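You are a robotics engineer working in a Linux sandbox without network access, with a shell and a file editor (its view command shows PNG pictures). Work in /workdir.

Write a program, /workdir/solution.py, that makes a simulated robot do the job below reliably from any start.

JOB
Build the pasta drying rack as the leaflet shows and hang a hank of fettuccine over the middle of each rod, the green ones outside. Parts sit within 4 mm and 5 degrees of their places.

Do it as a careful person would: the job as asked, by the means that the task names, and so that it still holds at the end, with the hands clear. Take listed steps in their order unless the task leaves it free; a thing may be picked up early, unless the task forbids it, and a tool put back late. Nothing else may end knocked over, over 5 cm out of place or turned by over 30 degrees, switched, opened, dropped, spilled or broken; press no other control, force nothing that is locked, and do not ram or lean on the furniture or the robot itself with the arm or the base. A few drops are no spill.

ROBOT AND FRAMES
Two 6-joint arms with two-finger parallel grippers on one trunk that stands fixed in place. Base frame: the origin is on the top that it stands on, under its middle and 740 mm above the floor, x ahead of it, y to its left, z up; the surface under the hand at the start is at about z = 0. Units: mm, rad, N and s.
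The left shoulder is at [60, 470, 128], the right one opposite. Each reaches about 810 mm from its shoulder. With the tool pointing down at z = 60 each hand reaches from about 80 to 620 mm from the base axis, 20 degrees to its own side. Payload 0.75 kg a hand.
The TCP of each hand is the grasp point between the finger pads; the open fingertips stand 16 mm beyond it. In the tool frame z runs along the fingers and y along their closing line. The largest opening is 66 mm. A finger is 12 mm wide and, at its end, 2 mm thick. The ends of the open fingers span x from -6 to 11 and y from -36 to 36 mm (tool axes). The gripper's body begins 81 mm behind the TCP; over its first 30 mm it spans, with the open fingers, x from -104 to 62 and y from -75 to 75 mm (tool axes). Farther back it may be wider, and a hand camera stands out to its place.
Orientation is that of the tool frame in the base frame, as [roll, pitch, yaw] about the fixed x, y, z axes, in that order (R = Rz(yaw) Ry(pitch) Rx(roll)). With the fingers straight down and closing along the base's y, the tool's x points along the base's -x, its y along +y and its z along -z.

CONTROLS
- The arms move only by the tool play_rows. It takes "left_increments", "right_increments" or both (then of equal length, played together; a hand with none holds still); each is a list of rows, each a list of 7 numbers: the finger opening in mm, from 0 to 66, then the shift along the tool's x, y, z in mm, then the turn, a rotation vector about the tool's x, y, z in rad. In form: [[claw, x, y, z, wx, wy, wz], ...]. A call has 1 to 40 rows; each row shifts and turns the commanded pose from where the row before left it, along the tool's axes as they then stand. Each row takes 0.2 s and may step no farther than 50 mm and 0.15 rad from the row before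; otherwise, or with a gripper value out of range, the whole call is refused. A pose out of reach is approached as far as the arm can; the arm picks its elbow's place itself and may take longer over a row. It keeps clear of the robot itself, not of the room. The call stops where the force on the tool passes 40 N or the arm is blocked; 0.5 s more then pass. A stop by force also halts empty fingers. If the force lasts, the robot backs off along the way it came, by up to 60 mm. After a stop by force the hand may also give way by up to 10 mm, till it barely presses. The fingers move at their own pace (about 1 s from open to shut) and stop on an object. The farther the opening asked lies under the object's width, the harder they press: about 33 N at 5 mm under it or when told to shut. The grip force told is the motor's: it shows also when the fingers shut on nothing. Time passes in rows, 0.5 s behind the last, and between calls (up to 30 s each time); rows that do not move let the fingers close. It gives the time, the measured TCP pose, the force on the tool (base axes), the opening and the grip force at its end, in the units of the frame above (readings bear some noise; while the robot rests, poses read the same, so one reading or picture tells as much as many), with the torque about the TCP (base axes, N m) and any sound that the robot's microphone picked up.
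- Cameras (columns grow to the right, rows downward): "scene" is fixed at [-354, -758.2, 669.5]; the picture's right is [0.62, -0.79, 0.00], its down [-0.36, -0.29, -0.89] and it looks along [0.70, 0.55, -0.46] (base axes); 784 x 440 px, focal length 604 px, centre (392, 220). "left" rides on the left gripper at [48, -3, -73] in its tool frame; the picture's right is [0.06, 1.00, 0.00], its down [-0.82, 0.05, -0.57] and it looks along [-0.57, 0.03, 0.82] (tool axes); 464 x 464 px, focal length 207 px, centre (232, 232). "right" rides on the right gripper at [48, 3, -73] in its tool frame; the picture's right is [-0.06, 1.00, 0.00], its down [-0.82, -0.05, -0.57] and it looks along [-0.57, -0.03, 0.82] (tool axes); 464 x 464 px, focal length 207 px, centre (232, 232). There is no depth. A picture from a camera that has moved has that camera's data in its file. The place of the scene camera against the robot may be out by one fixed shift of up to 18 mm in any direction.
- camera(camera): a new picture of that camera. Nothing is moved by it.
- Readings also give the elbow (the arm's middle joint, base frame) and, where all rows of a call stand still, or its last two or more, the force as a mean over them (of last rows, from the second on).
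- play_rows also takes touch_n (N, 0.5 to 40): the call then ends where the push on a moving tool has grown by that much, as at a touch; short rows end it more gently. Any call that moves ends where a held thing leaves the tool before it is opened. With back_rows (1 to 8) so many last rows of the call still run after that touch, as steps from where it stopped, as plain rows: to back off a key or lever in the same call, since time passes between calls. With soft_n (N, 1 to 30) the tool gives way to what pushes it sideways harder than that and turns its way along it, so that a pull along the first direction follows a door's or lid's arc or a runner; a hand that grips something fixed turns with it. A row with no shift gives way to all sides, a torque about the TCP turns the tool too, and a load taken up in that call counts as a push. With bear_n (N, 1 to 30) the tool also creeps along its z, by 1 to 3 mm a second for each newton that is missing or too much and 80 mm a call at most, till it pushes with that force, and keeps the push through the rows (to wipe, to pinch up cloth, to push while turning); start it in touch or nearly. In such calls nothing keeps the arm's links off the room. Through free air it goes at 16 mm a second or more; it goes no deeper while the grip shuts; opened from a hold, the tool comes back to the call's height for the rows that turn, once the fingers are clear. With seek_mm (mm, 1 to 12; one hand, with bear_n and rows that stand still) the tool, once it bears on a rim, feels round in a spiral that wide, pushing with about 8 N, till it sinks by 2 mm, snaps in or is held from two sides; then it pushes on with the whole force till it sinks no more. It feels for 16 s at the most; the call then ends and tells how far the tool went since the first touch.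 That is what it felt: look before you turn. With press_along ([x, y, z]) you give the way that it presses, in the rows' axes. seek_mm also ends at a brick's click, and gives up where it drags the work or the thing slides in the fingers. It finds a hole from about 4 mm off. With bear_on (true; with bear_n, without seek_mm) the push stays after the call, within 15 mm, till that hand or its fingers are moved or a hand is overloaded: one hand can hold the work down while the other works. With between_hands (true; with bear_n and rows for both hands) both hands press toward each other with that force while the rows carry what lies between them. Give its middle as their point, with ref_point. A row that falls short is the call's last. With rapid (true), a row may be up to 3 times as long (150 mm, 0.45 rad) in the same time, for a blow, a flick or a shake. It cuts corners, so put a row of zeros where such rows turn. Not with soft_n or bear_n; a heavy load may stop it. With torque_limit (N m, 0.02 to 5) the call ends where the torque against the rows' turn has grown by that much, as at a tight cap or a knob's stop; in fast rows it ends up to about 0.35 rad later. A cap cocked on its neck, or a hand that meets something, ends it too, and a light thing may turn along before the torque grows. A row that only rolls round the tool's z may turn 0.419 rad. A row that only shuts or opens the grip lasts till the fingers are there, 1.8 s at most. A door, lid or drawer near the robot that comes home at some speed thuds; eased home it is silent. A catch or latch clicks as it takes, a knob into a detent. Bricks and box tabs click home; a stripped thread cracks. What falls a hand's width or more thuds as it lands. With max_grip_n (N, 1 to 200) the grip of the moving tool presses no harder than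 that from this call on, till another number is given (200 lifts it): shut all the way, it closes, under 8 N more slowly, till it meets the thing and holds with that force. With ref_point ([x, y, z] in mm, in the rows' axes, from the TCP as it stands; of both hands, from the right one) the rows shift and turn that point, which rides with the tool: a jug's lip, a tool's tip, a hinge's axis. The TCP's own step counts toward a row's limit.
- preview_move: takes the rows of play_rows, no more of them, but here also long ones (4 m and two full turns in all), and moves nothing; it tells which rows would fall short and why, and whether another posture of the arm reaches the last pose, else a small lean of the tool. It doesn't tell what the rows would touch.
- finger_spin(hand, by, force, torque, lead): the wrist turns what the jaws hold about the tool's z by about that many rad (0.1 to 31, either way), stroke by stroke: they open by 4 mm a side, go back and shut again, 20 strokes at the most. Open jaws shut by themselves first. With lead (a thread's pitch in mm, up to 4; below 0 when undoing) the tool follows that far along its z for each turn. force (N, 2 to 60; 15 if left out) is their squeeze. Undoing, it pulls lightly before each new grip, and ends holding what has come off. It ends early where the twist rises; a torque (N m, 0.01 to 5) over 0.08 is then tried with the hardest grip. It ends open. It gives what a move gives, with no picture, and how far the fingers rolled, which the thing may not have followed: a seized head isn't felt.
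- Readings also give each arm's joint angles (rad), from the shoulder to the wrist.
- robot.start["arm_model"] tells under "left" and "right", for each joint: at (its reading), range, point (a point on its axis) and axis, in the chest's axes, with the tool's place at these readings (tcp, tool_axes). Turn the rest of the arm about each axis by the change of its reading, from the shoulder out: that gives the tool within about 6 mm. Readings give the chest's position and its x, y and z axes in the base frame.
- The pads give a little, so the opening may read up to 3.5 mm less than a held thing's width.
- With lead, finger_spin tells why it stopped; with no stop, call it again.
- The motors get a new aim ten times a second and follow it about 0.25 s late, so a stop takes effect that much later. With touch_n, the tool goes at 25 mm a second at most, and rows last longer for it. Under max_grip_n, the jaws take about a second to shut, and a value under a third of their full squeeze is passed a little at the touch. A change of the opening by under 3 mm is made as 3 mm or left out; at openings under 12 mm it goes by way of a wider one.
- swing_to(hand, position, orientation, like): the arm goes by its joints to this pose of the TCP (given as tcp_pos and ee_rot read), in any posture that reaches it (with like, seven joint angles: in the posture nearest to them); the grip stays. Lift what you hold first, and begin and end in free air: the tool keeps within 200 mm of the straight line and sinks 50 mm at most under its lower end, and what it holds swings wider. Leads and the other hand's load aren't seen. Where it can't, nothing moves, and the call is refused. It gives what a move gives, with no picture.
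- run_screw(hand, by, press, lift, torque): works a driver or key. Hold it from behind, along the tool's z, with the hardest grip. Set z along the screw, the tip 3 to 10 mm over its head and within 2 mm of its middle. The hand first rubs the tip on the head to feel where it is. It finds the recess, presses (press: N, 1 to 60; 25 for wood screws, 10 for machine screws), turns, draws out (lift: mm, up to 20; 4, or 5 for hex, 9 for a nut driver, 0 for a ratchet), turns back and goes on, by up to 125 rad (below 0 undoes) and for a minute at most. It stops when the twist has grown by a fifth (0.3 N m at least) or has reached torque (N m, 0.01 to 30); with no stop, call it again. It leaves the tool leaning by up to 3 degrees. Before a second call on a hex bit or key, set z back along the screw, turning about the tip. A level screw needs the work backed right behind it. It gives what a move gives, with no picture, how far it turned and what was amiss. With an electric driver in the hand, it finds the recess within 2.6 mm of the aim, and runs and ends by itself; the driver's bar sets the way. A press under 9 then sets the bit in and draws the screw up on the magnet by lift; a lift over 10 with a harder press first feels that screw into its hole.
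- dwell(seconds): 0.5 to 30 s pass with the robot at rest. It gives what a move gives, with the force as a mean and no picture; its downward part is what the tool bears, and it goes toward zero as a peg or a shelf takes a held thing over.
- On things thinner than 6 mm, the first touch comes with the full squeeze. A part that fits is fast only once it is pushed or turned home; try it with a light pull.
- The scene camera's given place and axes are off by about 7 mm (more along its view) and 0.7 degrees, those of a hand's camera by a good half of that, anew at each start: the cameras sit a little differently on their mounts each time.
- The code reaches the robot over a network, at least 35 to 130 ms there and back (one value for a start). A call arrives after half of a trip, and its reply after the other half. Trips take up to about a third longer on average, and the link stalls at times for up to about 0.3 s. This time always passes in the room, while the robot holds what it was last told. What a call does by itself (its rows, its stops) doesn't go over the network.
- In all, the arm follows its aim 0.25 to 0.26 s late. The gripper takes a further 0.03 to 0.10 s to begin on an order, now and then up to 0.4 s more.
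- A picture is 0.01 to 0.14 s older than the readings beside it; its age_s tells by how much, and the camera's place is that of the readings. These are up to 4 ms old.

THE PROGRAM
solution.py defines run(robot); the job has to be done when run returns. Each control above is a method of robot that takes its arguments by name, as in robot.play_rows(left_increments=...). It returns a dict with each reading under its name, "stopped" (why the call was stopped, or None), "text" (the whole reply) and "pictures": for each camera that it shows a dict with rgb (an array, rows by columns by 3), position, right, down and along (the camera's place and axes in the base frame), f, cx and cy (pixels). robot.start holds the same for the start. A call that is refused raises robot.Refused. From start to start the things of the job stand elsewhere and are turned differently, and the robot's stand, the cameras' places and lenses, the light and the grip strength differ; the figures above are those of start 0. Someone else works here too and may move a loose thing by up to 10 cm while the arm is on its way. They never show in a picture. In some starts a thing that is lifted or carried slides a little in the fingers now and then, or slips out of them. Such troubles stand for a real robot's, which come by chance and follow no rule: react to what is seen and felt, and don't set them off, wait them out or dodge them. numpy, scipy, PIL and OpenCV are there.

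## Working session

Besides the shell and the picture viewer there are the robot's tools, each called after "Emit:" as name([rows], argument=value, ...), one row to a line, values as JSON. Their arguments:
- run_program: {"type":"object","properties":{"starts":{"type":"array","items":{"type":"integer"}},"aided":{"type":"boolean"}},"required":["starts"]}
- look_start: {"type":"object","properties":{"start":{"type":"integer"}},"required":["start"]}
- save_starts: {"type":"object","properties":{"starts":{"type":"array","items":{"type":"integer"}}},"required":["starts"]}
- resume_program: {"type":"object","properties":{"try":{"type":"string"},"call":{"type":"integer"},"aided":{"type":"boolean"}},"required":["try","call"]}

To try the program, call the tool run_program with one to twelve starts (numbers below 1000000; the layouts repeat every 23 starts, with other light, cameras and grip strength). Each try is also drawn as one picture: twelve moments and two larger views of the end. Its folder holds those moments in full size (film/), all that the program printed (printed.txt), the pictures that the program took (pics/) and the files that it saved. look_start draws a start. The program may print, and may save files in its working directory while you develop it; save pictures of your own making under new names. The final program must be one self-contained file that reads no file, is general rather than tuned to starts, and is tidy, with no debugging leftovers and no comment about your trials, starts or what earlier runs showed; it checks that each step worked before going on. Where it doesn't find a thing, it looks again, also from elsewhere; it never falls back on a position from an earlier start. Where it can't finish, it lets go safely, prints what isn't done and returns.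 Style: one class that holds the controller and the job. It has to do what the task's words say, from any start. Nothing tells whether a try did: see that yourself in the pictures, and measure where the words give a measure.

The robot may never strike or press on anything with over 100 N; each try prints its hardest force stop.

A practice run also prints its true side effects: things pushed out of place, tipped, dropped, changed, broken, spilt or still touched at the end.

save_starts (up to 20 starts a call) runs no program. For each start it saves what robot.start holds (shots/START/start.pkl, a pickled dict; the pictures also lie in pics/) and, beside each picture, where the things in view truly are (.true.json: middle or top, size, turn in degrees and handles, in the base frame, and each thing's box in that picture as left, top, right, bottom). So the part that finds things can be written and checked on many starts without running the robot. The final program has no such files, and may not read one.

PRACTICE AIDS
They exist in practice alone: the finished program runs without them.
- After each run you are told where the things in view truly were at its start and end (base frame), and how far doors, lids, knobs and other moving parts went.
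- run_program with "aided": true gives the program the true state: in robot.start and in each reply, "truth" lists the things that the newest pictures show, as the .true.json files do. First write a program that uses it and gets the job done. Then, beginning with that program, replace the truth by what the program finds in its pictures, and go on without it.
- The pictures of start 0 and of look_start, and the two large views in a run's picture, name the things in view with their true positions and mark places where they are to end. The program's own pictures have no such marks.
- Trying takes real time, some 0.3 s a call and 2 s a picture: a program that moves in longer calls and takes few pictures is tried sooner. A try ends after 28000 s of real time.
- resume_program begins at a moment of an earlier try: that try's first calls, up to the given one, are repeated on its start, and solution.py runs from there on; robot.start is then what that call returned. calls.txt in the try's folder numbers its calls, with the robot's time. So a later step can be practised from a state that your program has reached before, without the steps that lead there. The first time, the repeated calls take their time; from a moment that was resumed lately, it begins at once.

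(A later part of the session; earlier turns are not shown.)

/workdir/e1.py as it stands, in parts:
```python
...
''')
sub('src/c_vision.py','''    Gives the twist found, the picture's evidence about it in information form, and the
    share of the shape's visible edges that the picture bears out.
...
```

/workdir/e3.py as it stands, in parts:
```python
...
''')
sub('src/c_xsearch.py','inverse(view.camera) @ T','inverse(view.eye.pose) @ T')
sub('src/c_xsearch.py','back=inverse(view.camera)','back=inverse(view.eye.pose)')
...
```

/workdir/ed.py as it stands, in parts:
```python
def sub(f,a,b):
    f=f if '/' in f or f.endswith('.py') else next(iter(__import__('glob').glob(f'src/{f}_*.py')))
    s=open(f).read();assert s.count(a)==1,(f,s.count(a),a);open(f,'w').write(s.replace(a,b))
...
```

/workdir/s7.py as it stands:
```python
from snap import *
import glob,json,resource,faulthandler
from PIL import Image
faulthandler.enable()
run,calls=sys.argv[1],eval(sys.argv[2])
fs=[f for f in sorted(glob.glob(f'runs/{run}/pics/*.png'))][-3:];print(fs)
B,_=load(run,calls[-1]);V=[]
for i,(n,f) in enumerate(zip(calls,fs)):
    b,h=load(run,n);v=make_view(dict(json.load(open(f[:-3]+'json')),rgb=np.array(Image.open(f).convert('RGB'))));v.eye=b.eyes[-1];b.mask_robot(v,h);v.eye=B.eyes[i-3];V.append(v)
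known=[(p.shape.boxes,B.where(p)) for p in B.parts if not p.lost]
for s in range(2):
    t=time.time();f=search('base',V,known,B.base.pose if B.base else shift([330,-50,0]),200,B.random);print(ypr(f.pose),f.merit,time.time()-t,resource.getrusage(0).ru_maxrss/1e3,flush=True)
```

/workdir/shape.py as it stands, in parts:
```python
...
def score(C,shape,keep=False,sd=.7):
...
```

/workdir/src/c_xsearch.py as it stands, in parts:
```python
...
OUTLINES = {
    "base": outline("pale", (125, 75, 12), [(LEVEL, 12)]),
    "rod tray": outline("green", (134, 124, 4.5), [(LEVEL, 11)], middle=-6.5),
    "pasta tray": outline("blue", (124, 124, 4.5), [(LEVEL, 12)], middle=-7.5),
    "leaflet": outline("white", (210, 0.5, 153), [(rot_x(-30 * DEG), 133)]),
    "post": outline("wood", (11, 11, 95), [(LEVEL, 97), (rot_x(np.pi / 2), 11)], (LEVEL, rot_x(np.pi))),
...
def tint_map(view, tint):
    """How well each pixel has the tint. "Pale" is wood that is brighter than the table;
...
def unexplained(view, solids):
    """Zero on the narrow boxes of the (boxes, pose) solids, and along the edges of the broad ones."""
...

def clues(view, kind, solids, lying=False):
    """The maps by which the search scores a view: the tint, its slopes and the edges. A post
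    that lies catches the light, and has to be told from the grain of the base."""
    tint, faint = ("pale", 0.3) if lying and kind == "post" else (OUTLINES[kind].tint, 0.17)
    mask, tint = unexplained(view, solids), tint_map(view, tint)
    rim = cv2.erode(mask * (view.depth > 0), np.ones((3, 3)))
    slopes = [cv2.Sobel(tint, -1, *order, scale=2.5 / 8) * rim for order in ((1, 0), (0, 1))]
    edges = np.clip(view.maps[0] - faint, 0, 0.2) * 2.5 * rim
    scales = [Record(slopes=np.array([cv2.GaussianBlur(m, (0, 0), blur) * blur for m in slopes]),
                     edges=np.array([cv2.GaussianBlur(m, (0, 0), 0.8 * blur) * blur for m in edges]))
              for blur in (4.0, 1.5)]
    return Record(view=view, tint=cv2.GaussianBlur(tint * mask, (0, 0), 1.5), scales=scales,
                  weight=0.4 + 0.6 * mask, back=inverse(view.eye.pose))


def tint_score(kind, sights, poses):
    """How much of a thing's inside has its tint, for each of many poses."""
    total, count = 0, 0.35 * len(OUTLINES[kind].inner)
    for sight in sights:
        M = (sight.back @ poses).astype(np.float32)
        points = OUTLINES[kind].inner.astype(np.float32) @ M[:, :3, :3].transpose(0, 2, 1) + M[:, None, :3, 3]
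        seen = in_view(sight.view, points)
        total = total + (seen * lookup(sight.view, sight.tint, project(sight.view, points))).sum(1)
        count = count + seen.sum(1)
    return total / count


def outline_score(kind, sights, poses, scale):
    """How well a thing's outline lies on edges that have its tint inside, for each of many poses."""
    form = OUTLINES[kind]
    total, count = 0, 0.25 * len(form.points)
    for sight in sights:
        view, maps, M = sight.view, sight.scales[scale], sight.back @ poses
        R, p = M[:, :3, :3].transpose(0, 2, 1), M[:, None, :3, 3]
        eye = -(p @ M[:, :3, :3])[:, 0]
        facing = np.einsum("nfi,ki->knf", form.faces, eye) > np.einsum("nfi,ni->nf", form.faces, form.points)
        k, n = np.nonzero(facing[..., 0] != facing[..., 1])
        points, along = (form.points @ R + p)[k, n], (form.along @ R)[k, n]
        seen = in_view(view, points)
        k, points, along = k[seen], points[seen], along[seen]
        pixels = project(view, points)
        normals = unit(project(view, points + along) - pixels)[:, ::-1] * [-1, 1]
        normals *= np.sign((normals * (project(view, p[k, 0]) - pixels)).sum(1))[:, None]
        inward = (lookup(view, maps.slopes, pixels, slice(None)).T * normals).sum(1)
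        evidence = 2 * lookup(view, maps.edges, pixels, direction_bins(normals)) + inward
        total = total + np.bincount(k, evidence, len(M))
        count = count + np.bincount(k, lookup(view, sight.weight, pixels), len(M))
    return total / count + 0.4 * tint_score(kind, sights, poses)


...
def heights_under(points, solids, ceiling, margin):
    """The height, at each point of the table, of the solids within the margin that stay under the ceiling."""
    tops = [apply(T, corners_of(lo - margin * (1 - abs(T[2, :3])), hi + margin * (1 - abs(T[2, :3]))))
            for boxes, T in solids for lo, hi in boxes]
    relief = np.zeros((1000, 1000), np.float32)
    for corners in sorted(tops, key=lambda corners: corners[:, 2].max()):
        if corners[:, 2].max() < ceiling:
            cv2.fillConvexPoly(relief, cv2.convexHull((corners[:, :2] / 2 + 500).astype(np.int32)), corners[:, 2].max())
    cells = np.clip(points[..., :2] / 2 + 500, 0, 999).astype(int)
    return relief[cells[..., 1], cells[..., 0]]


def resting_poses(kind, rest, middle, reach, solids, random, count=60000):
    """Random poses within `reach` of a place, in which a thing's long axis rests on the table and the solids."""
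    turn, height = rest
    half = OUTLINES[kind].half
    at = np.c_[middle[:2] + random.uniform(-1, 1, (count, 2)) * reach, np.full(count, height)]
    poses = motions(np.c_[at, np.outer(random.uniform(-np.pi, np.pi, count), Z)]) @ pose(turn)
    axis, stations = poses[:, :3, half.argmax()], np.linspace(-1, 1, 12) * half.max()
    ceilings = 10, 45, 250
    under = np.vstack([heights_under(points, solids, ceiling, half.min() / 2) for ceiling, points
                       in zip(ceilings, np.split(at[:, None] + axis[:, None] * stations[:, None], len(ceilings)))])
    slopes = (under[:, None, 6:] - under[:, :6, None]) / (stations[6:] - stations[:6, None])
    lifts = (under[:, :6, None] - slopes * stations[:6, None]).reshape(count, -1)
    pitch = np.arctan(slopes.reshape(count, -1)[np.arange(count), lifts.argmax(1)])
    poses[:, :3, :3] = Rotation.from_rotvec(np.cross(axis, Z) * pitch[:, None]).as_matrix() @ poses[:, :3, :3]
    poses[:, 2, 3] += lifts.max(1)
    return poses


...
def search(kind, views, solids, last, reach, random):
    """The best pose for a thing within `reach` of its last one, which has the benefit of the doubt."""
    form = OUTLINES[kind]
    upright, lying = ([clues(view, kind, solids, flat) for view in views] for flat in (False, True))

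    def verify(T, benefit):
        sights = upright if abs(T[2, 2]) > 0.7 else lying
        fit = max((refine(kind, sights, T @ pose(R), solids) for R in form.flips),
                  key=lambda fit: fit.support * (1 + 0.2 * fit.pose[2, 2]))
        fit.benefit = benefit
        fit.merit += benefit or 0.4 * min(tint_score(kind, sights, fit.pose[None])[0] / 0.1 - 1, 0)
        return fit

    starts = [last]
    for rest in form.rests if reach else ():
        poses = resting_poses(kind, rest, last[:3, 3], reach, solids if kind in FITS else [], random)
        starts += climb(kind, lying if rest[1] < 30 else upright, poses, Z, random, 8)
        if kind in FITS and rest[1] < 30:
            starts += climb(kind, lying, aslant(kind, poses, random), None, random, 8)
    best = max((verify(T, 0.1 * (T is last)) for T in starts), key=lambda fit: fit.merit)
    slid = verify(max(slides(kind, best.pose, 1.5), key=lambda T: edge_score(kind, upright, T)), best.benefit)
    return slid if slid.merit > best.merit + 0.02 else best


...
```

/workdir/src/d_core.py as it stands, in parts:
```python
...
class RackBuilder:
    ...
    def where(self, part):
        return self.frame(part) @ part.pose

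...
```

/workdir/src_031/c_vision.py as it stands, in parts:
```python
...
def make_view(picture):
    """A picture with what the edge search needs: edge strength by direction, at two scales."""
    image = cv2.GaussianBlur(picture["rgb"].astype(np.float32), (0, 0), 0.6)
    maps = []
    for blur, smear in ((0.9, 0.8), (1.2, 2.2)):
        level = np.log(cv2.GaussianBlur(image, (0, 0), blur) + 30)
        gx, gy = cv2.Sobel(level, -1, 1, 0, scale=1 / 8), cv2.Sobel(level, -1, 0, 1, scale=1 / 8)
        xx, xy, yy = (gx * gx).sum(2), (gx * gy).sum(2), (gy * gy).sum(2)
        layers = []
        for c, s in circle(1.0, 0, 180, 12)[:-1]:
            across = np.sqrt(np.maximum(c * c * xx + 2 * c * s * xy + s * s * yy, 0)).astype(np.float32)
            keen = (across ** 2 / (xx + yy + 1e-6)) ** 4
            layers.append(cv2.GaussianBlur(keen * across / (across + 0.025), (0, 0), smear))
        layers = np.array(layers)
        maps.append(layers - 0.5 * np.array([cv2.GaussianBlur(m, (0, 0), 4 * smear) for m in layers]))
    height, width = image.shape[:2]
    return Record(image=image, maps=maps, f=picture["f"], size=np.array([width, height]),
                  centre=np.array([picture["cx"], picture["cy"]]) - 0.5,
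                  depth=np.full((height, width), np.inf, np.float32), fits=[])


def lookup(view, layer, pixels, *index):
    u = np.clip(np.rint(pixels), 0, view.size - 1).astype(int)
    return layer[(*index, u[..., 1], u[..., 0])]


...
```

```bash
cd /workdir && python3 - <<'EOF'
from ed import *
f='src/c_xsearch.py'
sub('src/c_vision.py','''        layers = np.array(layers)
        maps.append(layers - 0.5 * np.array([cv2.GaussianBlur(m, (0, 0), 4 * smear) for m in layers]))
''','''        maps.append(np.array([m - 0.5 * cv2.GaussianBlur(m, (0, 0), 4 * smear) for m in layers], np.float16))
''')
sub('src/c_vision.py','''    return layer[(*index, u[..., 1], u[..., 0])]''','''    return layer[(*index, u[..., 1], u[..., 0])].astype(np.float32)''')
sub(f,'''    edges = np.clip(view.maps[0] - faint, 0, 0.2) * 2.5 * rim
    scales = [Record(slopes=np.array([cv2.GaussianBlur(m, (0, 0), blur) * blur for m in slopes]),
                     edges=np.array([cv2.GaussianBlur(m, (0, 0), 0.8 * blur) * blur for m in edges]))
              for blur in (4.0, 1.5)]
''','''    edges = np.clip(view.maps[0].astype(np.float32) - faint, 0, 0.2) * 2.5 * rim
    scales = [Record(slopes=np.array([cv2.GaussianBlur(m, (0, 0), blur) * blur for m in slopes], np.float16),
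                     edges=np.array([cv2.GaussianBlur(m, (0, 0), 0.8 * blur) * blur for m in edges], np.float16))
              for blur in (4.0, 1.5)]
''')
sub(f,'''def tint_score(kind, sights, poses):''','''def in_batches(score):
    """Has a function score many poses a few at a time, which bounds the memory that it takes."""
    def batched(kind, sights, poses, *more):
        return np.concatenate([score(kind, sights, poses[i:i + 1000], *more) for i in range(0, len(poses), 1000)])
    return batched


@in_batches
def tint_score(kind, sights, poses):''')
sub(f,'''def outline_score(''','''@in_batches
def outline_score(''')
sub(f,'''    slopes = (under[:, None, 6:] - under[:, :6, None]) / (stations[6:] - stations[:6, None])
    lifts = (under[:, :6, None] - slopes * stations[:6, None]).reshape(count, -1)
    pitch = np.arctan(slopes.reshape(count, -1)[np.arange(count), lifts.argmax(1)])
    poses[:, :3, :3] = Rotation.from_rotvec(np.cross(axis, Z) * pitch[:, None]).as_matrix() @ poses[:, :3, :3]
    poses[:, 2, 3] += lifts.max(1)
''','''    lift, slope = np.zeros((2, count))
    for a, b in product(range(6), range(6, 12)):
        rise = (under[:, b] - under[:, a]) / (stations[b] - stations[a])
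        there = under[:, a] - rise * stations[a]
        lift, slope = np.maximum(there, lift), np.where(there > lift, rise, slope)
    poses[:, :3, :3] = Rotation.from_rotvec(np.cross(axis, Z) * np.arctan(slope)[:, None]).as_matrix() @ poses[:, :3, :3]
    poses[:, 2, 3] += lift
''')
sub(f,'''    ceilings = 10, 45, 250
    under = np.vstack([heights_under(points, solids, ceiling, half.min() / 2) for ceiling, points
                       in zip(ceilings, np.split(at[:, None] + axis[:, None] * stations[:, None], len(ceilings)))])
''','''    under = np.vstack([heights_under(at[some, None, :2] + axis[some, None, :2] * stations[:, None], solids, ceiling, half.min() / 2)
                       for ceiling, some in zip((10, 45, 250), np.split(np.arange(count), 3))])
''')
sub(f,'cells = np.clip(points[..., :2] / 2 + 500, 0, 999).astype(int)','cells = np.clip(points / 2 + 500, 0, 999).astype(np.int16)')
sub(f,'''    upright, lying = ([clues(view, kind, solids, flat) for view in views] for flat in (False, True))
''','''    upright = [clues(view, kind, solids) for view in views]
    lying = [clues(view, kind, solids, "pale", 0.3) for view in views] if kind == "post" else upright
''')
sub(f,'''def clues(view, kind, solids, lying=False):
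    """The maps by which the search scores a view: the tint, its slopes and the edges. A post
    that lies catches the light, and has to be told from the grain of the base."""
    tint, faint = ("pale", 0.3) if lying and kind == "post" else (OUTLINES[kind].tint, 0.17)
    mask, tint = unexplained(view, solids), tint_map(view, tint)
''','''def clues(view, kind, solids, tint=None, faint=0.17):
    """The maps by which the search scores a view: the tint, its slopes and the edges that are not faint."""
    mask, tint = unexplained(view, solids), tint_map(view, tint or OUTLINES[kind].tint)
''')
sub(f,'''    """The best pose for a thing within `reach` of its last one, which has the benefit of the doubt."""''',
'''    """The best pose for a thing within `reach` of its last one, which has the benefit of the doubt.
    A post that lies catches the light, and has to be told from the grain of the base."""''')
EOF
sh build.sh; python3 s7.py 032_start137 [24,26,28]; python3 -c "
import resource,rack;print(resource.getrusage(0).ru_maxrss/1e3)"; grep -n "look\|snapshot" dev.py | head; sed -n '/^10[0-9] INSERT/,/^19[0-9] TROUBLE/p' runs/032_start135/log.txt | cut -c1-170 | head -70
```

```text
['runs/032_start137/pics/033_right.png', 'runs/032_start137/pics/035_right.png', 'runs/032_start137/pics/038_right.png']
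(250,-67,15 y-14 t1) 1.2996366956215453 2.986431360244751 215.504
(250,-67,15 y-14 t1) 1.299113665175084 3.2537074089050293 215.504
81.3
26:def snapshot(b):
39:    def look(s,hand,*a,**k):
40:        snap=snapshot(s);v=super().look(hand,*a,**k);n=s.robot.n
42:        pickle.dump((hand.name,snap,snapshot(s)),open(f'ov/{n:03d}.pkl','wb'))
43:        s.say(f'  look {hand.name[0]}',' '.join(f"{p.kind[:2]}{'*' if p.holder else ''}{int(f.quality*100)}/{f.count}" for p,f in v.fits if f and f.count>=12))
105 INSERT r w47 l15 c0.6+0.0 at [ 378. -105.  182.] swing [0. 0.]
107   look r ba100/30 le100/25 ro100/26 pa100/18 ro89/47 ro87/53 ba*90/272 po90/48
107 FAULT ('over', 'bar')
109 TROUBLE the bar has left the right hand
113 FIND bar (378,-105,235 y-164 t0)
116   look r ba93/93 le100/37 ro82/45 ro84/30 ro79/22 ro79/13 ro73/13 po59/59 po100/16
116      truth notched arm [384.0, -105.0, 182.0] 17.0 0
118   look r ba95/90 ro90/45 pa100/43 ro90/37 ro96/58 ba95/74 po69/56 gr78/19
120   look r ba100/123 po54/47 po81/41
120   recognise bar 130 False 0.83/0.56 (404,-145,151 y-162 t114)
120 TROUBLE a bar is not to be seen
122 FIND bar (378,-105,235 y-164 t0)
125   look r ba98/61 le100/37 ro91/54 pa100/26 ro86/49 ro87/60 ro82/56 ro82/47 po63/57
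127   look r ba95/127 po35/50 po89/64
129   look r ba95/81 le100/18 ro100/28 pa99/14 ro78/35 ro77/32 ro90/26 po79/123 po73/64
129   recognise bar 200 False 0.72/0.53 (505,-88,31 y0 t168)
129 TROUBLE a bar is not to be seen
131 FIND bar (378,-105,235 y-164 t0)
134   look l ba97/125 ro99/22 po74/65 po97/73
136   look l ba97/99 ro100/26 ro85/16 ro91/16 ro96/16 ro88/16 po77/63
138   look l ba97/104 ro100/38 ro92/16 po76/61 po99/65
138   recognise bar 270 True 0.95/0.66 (529,-364,50 y53 t117)
138 TROUBLE the left camera cannot get a view
140 PICK bar r w47 l16 c0.5+0.0 at [ 328. -399.   17.] t 389.5 cpu 121
142   look r pa95/61 ba94/283 gr100/13 gr87/65 ye87/62
144   look r pa92/38 ba87/298 gr90/74 ye84/73
148   look r pa100/23 ba*90/270 gr88/53 ye81/64
148 held 46.2 [ 0.3 -0.   0.4 -0.1  0.4  0.2]
148 INSERT r w47 l15 c0.5+0.0 at [ 378. -107.  182.] swing [0. 0.]
151   look r ba99/30 le70/25 ro66/31 pa100/19 ro82/49 ro89/52 ba44/46 ba*91/272 po58/48
153   look l ba63/17 ba*93/106 po62/58 po99/65
154   at [-1.3  0.5 39.8] miss [-1.3  0.5 -0.2] F [5. 8. 4.]
155   look r ba92/32 le42/24 ro77/28 pa100/16 ro87/46 ro90/52 ba*92/272 po57/52 ba46/38
156   look l ba70/18 ba*90/111 po55/52 po99/65
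157   at [-0.5 -0.6 32. ] miss [-0.5 -0.6 -2. ] F [ 8. 12.  3.]
158   at [ 0.3 -0.1 31.7] miss [ 0.3 -0.1 -0.3] F [9. 9. 3.]
159   at [ 0.  -0.1 27.3] miss [ 0.  -0.1  6.3] F [ 6. 10.  7.]
160   at [ 0.3  0.5 40.4] miss [0.3 0.5 0.4] F [-7. -8. -5.]
161   look r ba97/32 le53/24 ro74/28 pa100/16 ro86/47 ro95/53 ba*91/272 po56/53 ba41/33
162   look l ba70/18 ba*96/114 po52/52 po99/65
163   at [-0.7 -0.2 37. ] miss [-0.7 -0.2  3. ] F [ 0. -1.  1.]
164   at [ 0.4  0.8 30.3] miss [ 0.4  0.8 -1.7] F [7. 8. 3.]
165   at [ 0.9  0.  30.4] miss [ 0.9  0.  -0.6] F [-0. -2. -2.]
166   at [ 0.6 -0.4 30.6] miss [ 0.6 -0.4  0.1] F [-5. -7. -3.]
167   at [-1.6 -0.6 27.4] miss [-1.6 -0.6  6.4] F [ 5.  8. 11.]
168   at [ 0.3 -0.4 40.1] miss [ 0.3 -0.4  0.1] F [-7. -8. -6.]
169   look r ba96/33 le41/22 ro77/29 pa100/16 ro81/48 ro92/54 ba*92/271 po56/52 ba44/34
170   look l ba67/18 ba*95/114 po59/52 po99/64
171   at [-0.2 -0.6 34.4] miss [-0.2 -0.6  0.4] F [3. 5. 3.]
172   at [-0.7  1.3 30.8] miss [-0.7  1.3 -1.2] F [ 6. 10.  2.]
173   at [ 0.3 -0.4 29.5] miss [ 0.3 -0.4 -1.5] F [ 9. 11.  3.]
174   at [ 0.1 -0.6 27.7] miss [ 0.1 -0.6  6.7] F [5. 9. 8.]
175   at [ 0.3 -0.  41.4] miss [ 0.3 -0.   1.4] F [-6. -9. -6.]
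176   look r ba98/30 le65/24 ro79/30 pa100/16 ro85/47 ro88/54 ba*93/271 po56/52 ba45/60
177   look l ba70/18 ba*97/115 po59/52 po99/63
178   at [-0.1 -0.3 33.8] miss [-0.3  0.1 -0.2] F [4. 6. 2.]
179   at [-0.1 -0.4 33.5] miss [-0.3 -0.   1.5] F [ 8. 10.  3.]
180   at [ 0.2 -0.3 27.6] miss [0.  0.  6.6] F [6. 8. 7.]
181   at [-0.2  0.3 39.6] miss [-0.2  0.3 -0.4] F [-6. -9. -6.]
182   look r ba91/32 le60/24 ro79/29 pa100/16 ro84/47 ro91/53 ba*93/272 po57/53 ba52/50
183   look l ba66/18 ba*95/112 po57/51 po99/63
184   at [-0.5 -0.9 32.6] miss [-1.   0.1 -1.4] F [3. 4. 4.]
185   at [ 0.1 -1.5 32.3] miss [-0.4 -0.4  0.3] F [5. 6. 2.]
186   at [ 0.6 -1.1 28. ] miss [ 0.1 -0.   7. ] F [6. 9. 8.]
187   at [ 1.  -0.3 40.6] miss [ 1.  -0.3  0.6] F [-7. -8. -5.]
188   look r ba98/33 le57/24 ro78/29 pa100/16 ro82/47 ro91/54 ba*93/271 po55/51 ba41/35
189   look l ba68/18 ba*95/114 po61/52 po99/63
190   at [-0.8 -0.5 35.4] miss [0.4 0.5 1.4] F [1. 2. 3.]
191   at [-1.2 -0.9 31.7] miss [-0.   0.2 -0.3] F [0. 1. 3.]
192   at [-2.8 -1.1 27.8] miss [-1.7 -0.1  6.8] F [ 4.  7. 11.]
```

```bash
cd /workdir; ls; wc -l src/*.py; cat solution.py; cat final.sh build.sh
```

```text
__pycache__
bench.py
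build.sh
cal0.pkl
cal0.py
cal1.pkl
cal1.py
cal2.py
col.pkl
col.py
col2.py
col3.pkl
col3.py
col4.py
counter
crop.py
dev.py
dev_021.py
ds.py
ds0.pkl
ds1.pkl
ds2.py
dsf.pkl
e1.py
e2.py
e3.py
e4.py
ed.py
endst.py
exp_full021.py
exp_job.py
exp_post.py
ext.py
final.sh
fing.pkl
fing.py
fr.py
fr2.py
hk.py
jd.py
kin.py
kin0.py
lay.py
lay2.py
log2.txt
mo.py
mont.py
mv.py
mv2.py
mv3.py
o1.txt
o2.txt
p1.txt
p120.pkl
p2.txt
pics
plan0.py
rack.py
raw.py
rb.pkl
rb.py
rb.sh
reach.py
replay.py
rf.py
rp.py
rp2.py
rpw
runs
rv.py
s1.py
s2.py
s3.py
s4.py
s5.py
s6.py
s7.py
shape.py
shots
sim0.py
sl.py
snap.py
solution.py
solution_028.py
solution_dev.py
src
src_021
src_027
src_030
src_031
st.py
start0
summ.py
t.py
t2.py
tb.pkl
tb.py
v
vis0.py
vw.py
   251 src/a_geom.py
   221 src/b_arm.py
   160 src/c_vision.py
   307 src/c_xsearch.py
   495 src/d_core.py
   154 src/e_find.py
   188 src/f_plan.py
   351 src/g_job.py
  2127 total
import sys;sys.path.insert(0,'/workdir')
from dev import *
Faulty.plans=[[('lift','post'),('over','rod')],[],[('over','post'),('lift','green hank')],[],[('over','bar'),('over','yellow hank')],[]]
def run(robot): guarded(Faulty(robot),full)
cd /workdir && sh build.sh && { cat rack.py; printf '\n\ndef run(robot):\n    RackBuilder(robot).run()\n'; } > solution.py && python3 -c "import solution"
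cd /workdir && cat src/*.py > rack.py; python3 -c "import rack"
```

```bash
cd /workdir; cat src/e_find.py src/g_job.py
```

```text
    # ------------------------------------------------------------ finding things

    def overlook(self, hand, point, reach, views, beside=0 * Z):
        """Looks down on a point from about that far, from a side unlike those of the earlier
        views and at right angles to the direction `beside`, and adds the new view to them."""
        options = []
        for azimuth, lean, far in product(np.arange(0, 360, 15) * DEG, (5, 15, 25, 40), (1, 1.2, max(1.3, 280 / reach))):
            T = pose(rot_z(azimuth) @ rot_y((180 - lean) * DEG), point) @ shift(-reach * far * Z)
            q = solve(hand.shoulder, T)
            if q is not None:
                side = unit((T @ hand.mount)[:3, 3] - point)
                alike = sum(np.exp(-(norm(side - unit(view.eye.pose[:3, 3] - point)) / 0.4) ** 2) for view in views)
                cost = strain(q) + abs(lean - 15) / 40 + 2 * far + 2 * alike - 2 * norm(np.cross(side, beside)[2])
                options.append((cost + 0.2 * self.random.random(), q))
        self.park(self.other(hand))
        hand.claw = 66.0
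        gap = self.clearance_now(hand)
        clear = (q for _, q in sorted(options, key=lambda option: option[0]) if gap(q) > 22)
        if not any(self.travel(hand, q) for q in islice(clear, 4)):
            raise Trouble(f"the {hand.name} camera cannot get a view")
        views.append(self.look(hand, calibrate=True))

    def sight(self, hand, part, T, view):
        """Takes in that the hand's last view shows a part at what the estimate takes for pose T."""
        information = np.diag(np.repeat([5, 1.6 * DEG], 3) ** -2.0)
        fit = Record(information=information, evidence=information @ twist_between(self.where(part), T))
        self.update(self.sight_jacobian(hand, part), fit, np.zeros((6, 6)))
        part.lost, part.finder = False, hand
        self.measure_all(view, hand, [part])

    def add_level_part(self, kind, T):
        """Adds a thing that stands on the table, somewhere about pose T."""
        turn, height = OUTLINES[kind].rests[0]
        T = level_pose([*T[:2, 3], height], T[:3, 0] * [1, 1, 0]) @ pose(turn)
        return self.add_part(kind, T, spread(T, 60, 0.4, 0.1, 15))

    def ground_at(self, T):
        """The base or tray that a part at pose T lies on, if any."""
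        for part in self.parts:
            if part.kind in ("base", *KITS) and not part.lost:
                if (np.abs(apply(inverse(part.pose), T[:3, 3])[:2]) < OUTLINES[part.kind].half[:2]).all():
                    return part
        return None

    def recognise(self, part, views, reach, least=SURE):
        """Searches the views for a part, and starts its estimate anew where it is found."""
        last = self.where(part)
        part.lost = True
        known = [(BOARD if other is self.base else other.shape.boxes, self.where(other))
                 for other in self.parts if not other.lost and other.ground is not part]
        found = search(part.kind, views, known, last, reach, self.random)
        if found.merit < least:
            return False
        T = min((found.pose @ twin for twin in twins(part.kind)), key=lambda U: norm(twist_between(last, U)[3:]))
        part.lost, part.doubts = False, 0
        if norm(T[:3, 3] - last[:3, 3]) < 4 and turn_between(part.kind, last, T) < 4 * DEG:
            return True
        if part.kind not in FITS:
            T = level_pose([*T[:2, 3], last[2, 3]], T[:3, 0] * [1, 1, 0]) @ pose(OUTLINES[part.kind].rests[0][0])
            self.reset(part, T, spread(T, 5, 0.4, 0.1, 2))
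        elif part.seat and norm(T[:3, 3] - self.seat_pose(part.seat)[:3, 3]) < 8:
            self.loosen(part, self.leeway(part))
        else:
            T = level_pose(T[:3, 3], T[:3, 0]) if part.kind == "rod" else T
            self.reset(part, T, spread(T, 3, 3, 3, 3), ground=self.ground_at(T))
        return True

    def find(self, part):
        """Looks for a lost part round its last place from several sides, farther each time,
        and checks what it finds from nearer by."""
        last = self.where(part)
        place = last[:3, 3]
        hands = sorted((hand for hand in self.hands if not hand.load), key=lambda hand: norm(hand.shoulder - place))
        hand, views = hands[-(part.searches == 2)], []
        part.searches += 1
        height = 2 * max(height for _, height in OUTLINES[part.kind].rests) if part.kind in FITS else 200
        for either in self.hands:
            self.withdraw(either, height + 50)
        self.floor = height
        for _ in range(3):
            self.overlook(hand, place * [1, 1, part.seat is not None], 290, views)
        if self.recognise(part, views, 60 + 70 * part.searches, SURE - 0.07 * (part.kind in FITS)) and part.kind in FITS:
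            for _ in range(2):
                self.overlook(hand, self.where(part)[:3, 3], 170, views)
            if not self.recognise(part, views[-3:], 15, SURE + 0.06):
                self.reset(part, last, self.leeway(part))
        self.floor = 0.0
        if part.lost:
            raise Trouble(f"a {part.kind} is not to be seen")
        self.measure_all(views[-1], hand, [part])
        part.searches = 0

    def survey_tray(self, hand, missing):
        """Finds the tray on a hand's side, and which of its parts lie in their places; so many may be missing."""
        place, views = np.array([330, 0.6 * hand.shoulder[1], 0]), []
        kinds = [kind for kind in KITS if all(part.kind != kind for part in self.parts)]
        for least in np.linspace(0.95, 0.7, 6):
            self.overlook(hand, place, 300, views)
            found = max((search_tray(kind, views[-1], place, self.random) for kind in kinds), key=lambda fit: fit.merit + fit.kit)
            if found.merit > SURE:
                aimed, place = place, found.pose[:3, 3] * [1, 1, 0]
                if found.kit > least and norm(place - aimed) < 50:
                    break
        else:
            raise Trouble(f"no tray is to be seen on the {hand.name}")
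        tray, views = self.add_level_part(found.kind, found.pose), views[-1:]
        self.sight(hand, tray, found.pose, views[0])
        kit = [self.add_part(kind, tray.pose @ shift(at), spread(tray.pose, 1.5, 0.5, 0.7, 1), tray) for kind, at in KITS[tray.kind]]
        self.measure_all(views[0], hand, kit)
        for _ in range(3):
            self.overlook(hand, tray.pose[:3, 3], 290, views)
        if sum(not self.recognise(part, views[1:], 0) for part in kit) > missing or not self.recognise(tray, views[1:], 0):
            raise Trouble(f"the pictures of the {tray.kind} do not agree")
        return tray, views[1:]

    def survey_base(self, hand, place):
        """Finds the base with one hand's camera; the second hand thereby learns the first one's frame."""
        views = []
        if self.base:
            self.base.lost = True
        for count in range(1, 8):
            self.overlook(hand, place, 290, views)
            if count >= 3:
                known = [(part.shape.boxes, self.where(part)) for part in self.parts if not part.lost]
                found = search("base", views[-3:], known, self.base.pose if self.base else shift(place), 200, self.random)
                if found.merit - found.benefit > SURE:
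                    self.base = self.base or self.add_level_part("base", found.pose)
                    T = max((found.pose @ twin for twin in twins("base")), key=lambda U: U[:3, 0] @ self.base.pose[:3, 0])
                    return self.sight(hand, self.base, T, views[-1])
        raise Trouble("the base is not to be seen")

    def survey(self, missing):
        """Finds the trays with their parts, the leaflet and the base."""
        self.clear_estimate()
        for hand in self.hands:
            self.look(hand, calibrate=True)
        fences, places = list(WALLS), []
        for hand in self.hands:
            tray, views = self.survey_tray(hand, missing)
            places.append(tray.pose[:3, 3])
            fences.append(fence((150, 900), tray.pose[1, 3] + np.sign(hand.shoulder[1]) * np.array([240, 900]), 100))
            if tray.kind == "pasta tray":
                leaflet = self.add_level_part("leaflet", pose(rot_z(-np.pi / 2), places[-1] + 250 * X))
                if self.recognise(leaflet, views, 200):
                    self.loosen(leaflet, spread(leaflet.pose, 20, 0, 0, 3))
                    self.sight(hand, leaflet, leaflet.pose, views[-1])
                else:
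                    leaflet.searches = np.inf
                    fences += self.fences
        for hand in self.hands[::-1]:
            self.survey_base(hand, self.base.pose[:3, 3] if self.base else np.mean(places, axis=0))
        self.floor, self.fences = 0.0, fences
        self.lay_out_seats()

    # ------------------------------------------------------------ picking up

    @staticmethod
    def confirm(part, least):
        """Makes sure that the last picture showed a part where it was expected."""
        if part.quality is not None and part.quality < least - 0.08 * part.failures:
            part.lost = True
            part.failures += 1
            raise Trouble(f"the {part.kind} is not where it was")

    def pick(self, stance):
        hand, part, grip, lift = stance.hand, stance.part, stance.grip, stance.part.lift
        part.bad_grips.append((hand, grip))
        self.make_way(hand, stance.postures)
        hand.claw, hand.grip = grip.opening, grip
        self.go(hand, stance.postures[1])
        self.look(hand)
        self.confirm(part, 0.5)
        self.glide(hand, self.where(part) @ grip.tool @ shift(-22 * Z))
        self.look(hand)
        self.confirm(part, 0.5)
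        self.settle(hand, self.where(part) @ grip.tool, 1.5)
        self.set_fingers(hand, 0.0, max_grip_n=FITS[part.kind].grip)
        if not self.grips(hand):
            part.lost = True
            raise Trouble(f"the fingers have missed the {part.kind}")
        T = self.where(part)
        self.reset(part, T, spread(T, 1.2, 0.8, 2, 2), hand)
        self.glide(hand, shift(lift * Z) @ self.tool(hand), 12)
        part.bad_grips.pop()
        self.look(hand)

    def fetch(self, seat):
        """Picks up a part for a seat, in a grip that suits the seat or else a stop on the way."""
        parts, solids = self.candidates(seat.kind)
        picks = self.picks(parts)
        plan = self.cheapest(picks, self.places(self.choices(seat.kind), seat, solids)) or self.detour(picks, seat, solids)
        if plan is None:
            for part in parts:
                part.lost = True
            raise Trouble(f"no grip takes a {seat.kind} to its place")
        self.pick(plan.pick)

    # ------------------------------------------------------------ putting in place

    def aim(self, place, height):
        """The pose of a part on its way into its seat."""
        return over(place.seat.kind, self.seat_pose(place.seat), height, place.swing)

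    def carry(self, hand, T, pace=14.0, free=True, points=None):
        """Glides with the load to pose T; gives how far its tips, or other points that matter more,
        are then from there, in the axes of T."""
        points = FITS[hand.load.kind].tips if points is None else points
        hand.focus = points.mean(0)
        self.glide(hand, T @ inverse(hand.load.pose), pace, free)
        return apply(inverse(T) @ self.where(hand.load), points) - points

    def look_both(self, hand, watched):
        self.look(hand)
        if watched:
            self.look(self.other(hand))

    def bring(self, place):
        """Carries the part over its seat."""
        self.make_way(place.hand, place.postures)
        self.go(place.hand, place.postures[2])
        self.look(place.hand)
        for support in place.seat.supports:
            self.confirm(support.part, 0.6)

    def watch(self, place):
        """Turns the other hand's camera on a seat, for a hank across its rod; tells whether it has a view."""
        hand, other, fit, T = place.hand, self.other(place.hand), FITS[place.seat.kind], self.seat_pose(place.seat)
        if place.seat.kind.endswith("hank"):
            beside = T[:3, 0] * (1 if T[:3, 0] @ self.tool(hand)[:3, 2] > 0 else -1)
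            targets = apply(T, np.array([60 * Z])) + 50 * beside
        else:
            mouth = apply(T, fit.tips) + fit.depth * Z
            targets, beside = np.vstack([mouth + 4 * Z, mouth + 30 * Z]), self.camera(hand)[:3, 3] - mouth[0]
        q = self.viewpoint(other, targets, self.swept_balls(hand, place.postures, place.grip.opening), beside)
        other.claw = 66.0
        if q is None or not self.travel(other, q):
            return False
        self.look(other)
        return True

    def hover(self, place, T, watched):
        self.carry(place.hand, T)
        self.look_both(place.hand, watched)
        for support in place.seat.supports:
            self.confirm(support.part, 0.5)

    def enter_straight(self, place, watched, attempt):
        """Lines the part up just over its seat and lowers it; tells whether it has entered."""
        hand, fit = place.hand, FITS[place.seat.kind]
        aside = shift(self.random.normal(size=3) * [1, 1, 0] * fit.play * (attempt > 2))
        self.hover(place, self.aim(place, fit.depth + 12), watched)
        for height in (6, 4, 3, 2.5, 2):
            miss = self.carry(hand, aside @ self.aim(place, fit.depth + height))
            if norm(miss[:, :2], axis=1).max() < fit.play and height < 5:
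                break
        return self.carry(hand, aside @ self.aim(place, fit.depth - 7), 6, free=False)[:, 2].max() < 3.3

    def enter_tilted(self, place, watched, attempt):
        """A post fits too tightly to be aimed in. So it is tilted, set down with its low corner inside
        the hole, slid into the hole's corner and stood upright. Tells whether it has entered."""
        hand, fit = place.hand, FITS["post"]

        def tilted(way, angle, aside, height):
            foot = self.aim(place, fit.depth + height) @ shift(fit.tips[0] + aside * way)
            return foot @ motion(np.r_[0 * Z, np.cross(Z, way) * angle * DEG]) @ shift(-fit.tips[0])

        def effort(way):
            q = solve(hand.shoulder, tilted(way, 7, 0, 10) @ inverse(hand.load.pose))
            return np.inf if q is None else strain(q) + 0.3 * attempt * self.random.random()

        way = min((rot_z(turn * DEG)[:, 0] for turn in (45, 135, 225, 315)), key=effort)
        self.hover(place, tilted(way, 7, -3.5, 12), watched)
        for height in (7, 6, 5):
            if norm(self.carry(hand, tilted(way, 7, -3.5, height))[0, :2]) < 1.2:
                break
        for step in ((7, -3.5, -3), (7, 5, -4), (3, 4, -7)):
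            self.carry(hand, tilted(way, *step), 6, free=False)
        return self.carry(hand, tilted(way, 0, 1.5, -9), 6, free=False)[0, 2] < 4.5

    def off_middle(self, place):
        """How far along its rod, or along the rack, a held part is from its aim."""
        pivot = apply(self.where(place.hand.load), FITS[place.seat.kind].pivot)
        return abs(apply(inverse(self.seat_pose(place.seat)), pivot)[0])

    def centre(self, place, heights, tolerance):
        """Corrects a loose-fitting part's place along the rack, once at each height at the most."""
        for height in heights:
            self.carry(place.hand, self.aim(place, height), points=FITS[place.seat.kind].pivot[None])
            if self.off_middle(place) < tolerance:
                break

    def ease_home(self, place, start, watched, short=3.0):
        """Lowers a part that has entered its seat, centring a loose-fitting one by sight;
        tells whether it has come within `short` of its end."""
        hand, fit = place.hand, FITS[place.seat.kind]
        end, loose = place.grip.drop + fit.end, fit.play > 1
        for height in np.linspace(start, end + 4, int(start / 30) + 2)[1:]:
            self.carry(hand, self.aim(place, height), free=False)
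        if loose:
            self.look_both(hand, watched)
            self.centre(place, end + np.array([3.5, 3, 2.5, 2]), 0.6)
        self.carry(hand, self.aim(place, end), 8, free=False)
        self.jostle()
        self.look_both(hand, watched)
        above = apply(self.where(hand.load), fit.tips) - apply(self.aim(place, max(end, 0)), fit.tips)
        if above[:, 2].max() >= short:
            return False
        if loose and self.off_middle(place) > 1.2:
            self.centre(place, [end + 0.5] * 4, 0.8)
        return True

    def lower(self, place):
        """Lowers the part into its seat; where it lands beside the opening, it is lifted and lined up again.
        The other camera helps, with a rod only at the second try; tells whether it has.
        A rod that sticks in its notches a second time is left to sink by itself."""
        fit, watched, rod = FITS[place.seat.kind], False, place.seat.kind == "rod"
        enter = self.enter_tilted if place.seat.kind == "post" else self.enter_straight
        for attempt in range(6):
            if attempt == rod:
                watched = self.watch(place)
            if enter(place, watched, attempt) and self.ease_home(place, fit.depth - 7, watched, 7 if rod and attempt else 3):
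                return watched
            self.jostle()
        raise Trouble(f"the {place.seat.kind} does not go into its place")

    def release(self, hand, T, ground):
        """Opens the hand, takes the part to rest at pose T, and backs off."""
        part = hand.load
        self.set_fingers(hand, hand.grip.opening)
        self.reset(part, T, spread(T, 2, 2, 1.5, 2), ground=ground)
        self.glide(hand, self.tool(hand) @ shift(-BACK_OFF * Z))

    def leave_seated(self, hand, seat, watched):
        part = hand.load
        self.release(hand, self.seat_pose(seat), self.base)
        part.lift = FITS[part.kind].rise
        if seat is self.target:
            part.seat, seat.part = seat, part
        self.jostle()
        self.look_both(hand, watched)
        self.confirm(part, 0.5)

    def insert(self, place):
        part = place.hand.load
        part.pose = part.pose @ inverse(place.twin)
        self.transform(part.slot, adjoint(place.twin), 0)
        self.bring(place)
        self.leave_seated(place.hand, place.seat, self.lower(place))

    def adjust(self, seat):
        """Grips a hank, or the rod under one, that is off the middle and slides it there, if a hand can reach it."""
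        seat.part.lift = 4
        stance = min(self.picks([seat.part]), key=lambda stance: stance.cost + self.crowding(stance), default=None)
        if stance and np.isfinite(stance.crowding):
            self.target = seat
            self.pick(stance)
            stance.seat, stance.swing = seat, np.zeros(2)
            watched = self.watch(stance)
            self.ease_home(stance, 6, watched)
            self.leave_seated(stance.hand, seat, watched)

    def set_down(self, place):
        hand = place.hand
        self.make_way(hand, place.postures)
        self.go(hand, place.postures[2])
        self.look(hand)
        for height in (12, 4, -2):
            self.carry(hand, shift(height * Z) @ place.pose, 10, free=height > 0)
        self.release(hand, place.pose, self.ground_at(place.pose))
        self.look(hand)

    def as_held(self, hand):
        """The stance in which a hand really holds its load."""
        grip = Record(**{**vars(hand.grip), "tool": inverse(hand.load.pose), "least": -1.5})
        return Record(hand=hand, grip=grip, pose=self.where(hand.load), cost=0, crowding=0)

    def deliver(self, hand, seat):
        """Takes a hand's load to its seat, or to a stop if the grip does not suit the seat."""
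        held, solids = self.as_held(hand), self.solids(but=[hand.load])
        plan = self.cheapest([held], self.places([(hand, held.grip)], seat, solids)) or self.detour([held], seat, solids)
        if plan is None:
            self.put_aside(hand)
        elif plan.place.seat:
            self.insert(plan.place)
        else:
            self.set_down(plan.place)

    def put_aside(self, hand):
        """Sets a hand's load down on any free spot."""
        held, solids = self.as_held(hand), self.solids(but=[hand.load])
        stances = (self.stance(hand, held.grip, T, shift(LIFT * Z) @ T, solids) for T in self.free_spots(hand.load.kind, solids))
        plan = self.cheapest([held], list(islice(filter(None, stances), 40)))
        if plan is None:
            raise Trouble(f"there is no place to set the {hand.load.kind} down")
        self.set_down(plan.place)

    # ------------------------------------------------------------ checking and going on

    def error_of(self, seat):
        """How far a part is from its place, as seen from the base and from the parts under it; a degree counts as 0.65 mm."""
        goal, home, T = self.seat_pose(seat), self.base.pose @ seat.home, self.where(seat.part)
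        error = apply(inverse(goal), T[:3, 3])
        if FITS[seat.kind].play > 1:
            error[0] = abs(error[0]) + abs(apply(inverse(goal), home[:3, 3])[0])
        return max(norm(error), 0.65 * turn_between(seat.kind, goal, T) / DEG)

    def bears_part(self, seat):
        return any(other.part and support is seat for step in self.steps for other in step for support in other.supports)

    def sits_well(self, seat):
        return self.error_of(seat) < (3.1 if self.bears_part(seat) else 2.6)

    def inspect(self, hand, seats):
        """Looks at seated parts from two sides, and has one that sits badly put right; tells whether there was one."""
        views = []
        for _ in range(2):
            self.overlook(hand, np.mean([self.seat_pose(seat)[:3, 3] for seat in seats], axis=0), 170, views, self.base.pose[:3, 0])
        for seat in seats:
            if not self.sits_well(seat) and seat.redone < 3:
                seat.redone += 1
                if seat.kind.endswith("hank") or self.bears_part(seat):
                    self.adjust(seat)
                else:
                    seat.part.seat = seat.part = None
                return True
        return False

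    def open_seats(self):
        """The seats that are left in the first step that isn't done."""
        return next(filter(None, ([seat for seat in step if seat.part is None] for step in self.steps)), [])

    def advance(self):
        """Does the next thing that the job needs; tells whether it is complete."""
        loaded = next((hand for hand in self.hands if hand.load), None)
        for part in self.parts:
            part.lost = part.lost or (part.doubts > 2 and not part.holder and part.kind != "leaflet")
        lost = [part for part in self.parts if part.lost and part.searches < 4 and (not loaded or part is self.base or part.seat)]
        seats = self.open_seats()
        if lost:
            self.find(max(lost, key=lambda part: part.shape.girth))
        elif loaded and (loaded.load.doubts >= 5 or not any(seat is self.target for seat in seats)):
            self.put_aside(loaded)
        elif loaded:
            self.deliver(loaded, self.target)
            if self.target.part and not self.sits_well(self.target):
                self.inspect(loaded, [self.target])
        elif seats:
            if not any(seat is self.target for seat in seats):
                self.target = self.choose_seat(seats)
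            self.fetch(self.target)
        else:
            nearest = min(self.hands, key=lambda hand: norm(hand.shoulder - self.base.pose[:3, 3]))
            return not self.inspect(nearest, sum(self.steps[2:], []))
        return False

    def recover(self):
        """After trouble: finds out what the hands still hold, and takes them out of the work."""
        self.floor = 0.0
        for hand in self.hands:
            part = hand.load
            if part:
                self.read(self.robot.dwell(seconds=1.0))
                if not self.grips(hand):
                    self.reset(part, self.where(part), self.leeway(part))
                    part.lost = True
            if not hand.load and not hand.claw:
                self.set_fingers(hand, hand.grip.opening)
            self.withdraw(hand, self.tool(hand)[2, 3] + 40)
        self.jostle()

    def attempt(self, action, *arguments):
        """Runs a step and gives its result, or prints why it failed and gives None."""
        try:
            return action(*arguments) or False
        except (Trouble, self.robot.Refused) as trouble:
            print(f"Trouble: {trouble}")
            return None

    def work(self):
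        """Works through the steps for as long as there is headway."""
        most, idle = 0, 0
        while idle < 30:
            complete = self.attempt(self.advance)
            if complete:
                return
            if complete is None:
                self.attempt(self.recover)
            filled = sum(seat.part is not None for step in self.steps for seat in step)
            most, idle = max(most, filled), 0 if filled > most else idle + 1

    def run(self):
        if any(self.attempt(self.survey, missing) is not None for missing in (2, 2, 3, 3)):
            self.work()
        for hand in self.hands:
            if hand.load:
                self.attempt(self.put_aside, hand)
        for hand in self.hands:
            self.attempt(self.park, hand)
        left = [f"a {seat.kind} is {'not quite in its place' if seat.part else 'not placed'}"
                for step in self.steps for seat in step if not (seat.part and self.error_of(seat) < 4)]
        if not self.steps:
            print("Not done: the parts were not found, and nothing has been built.")
        else:
            print("Not done: " + "; ".join(left) + "." if left else "The rack is built and the pasta hangs on it.")
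```

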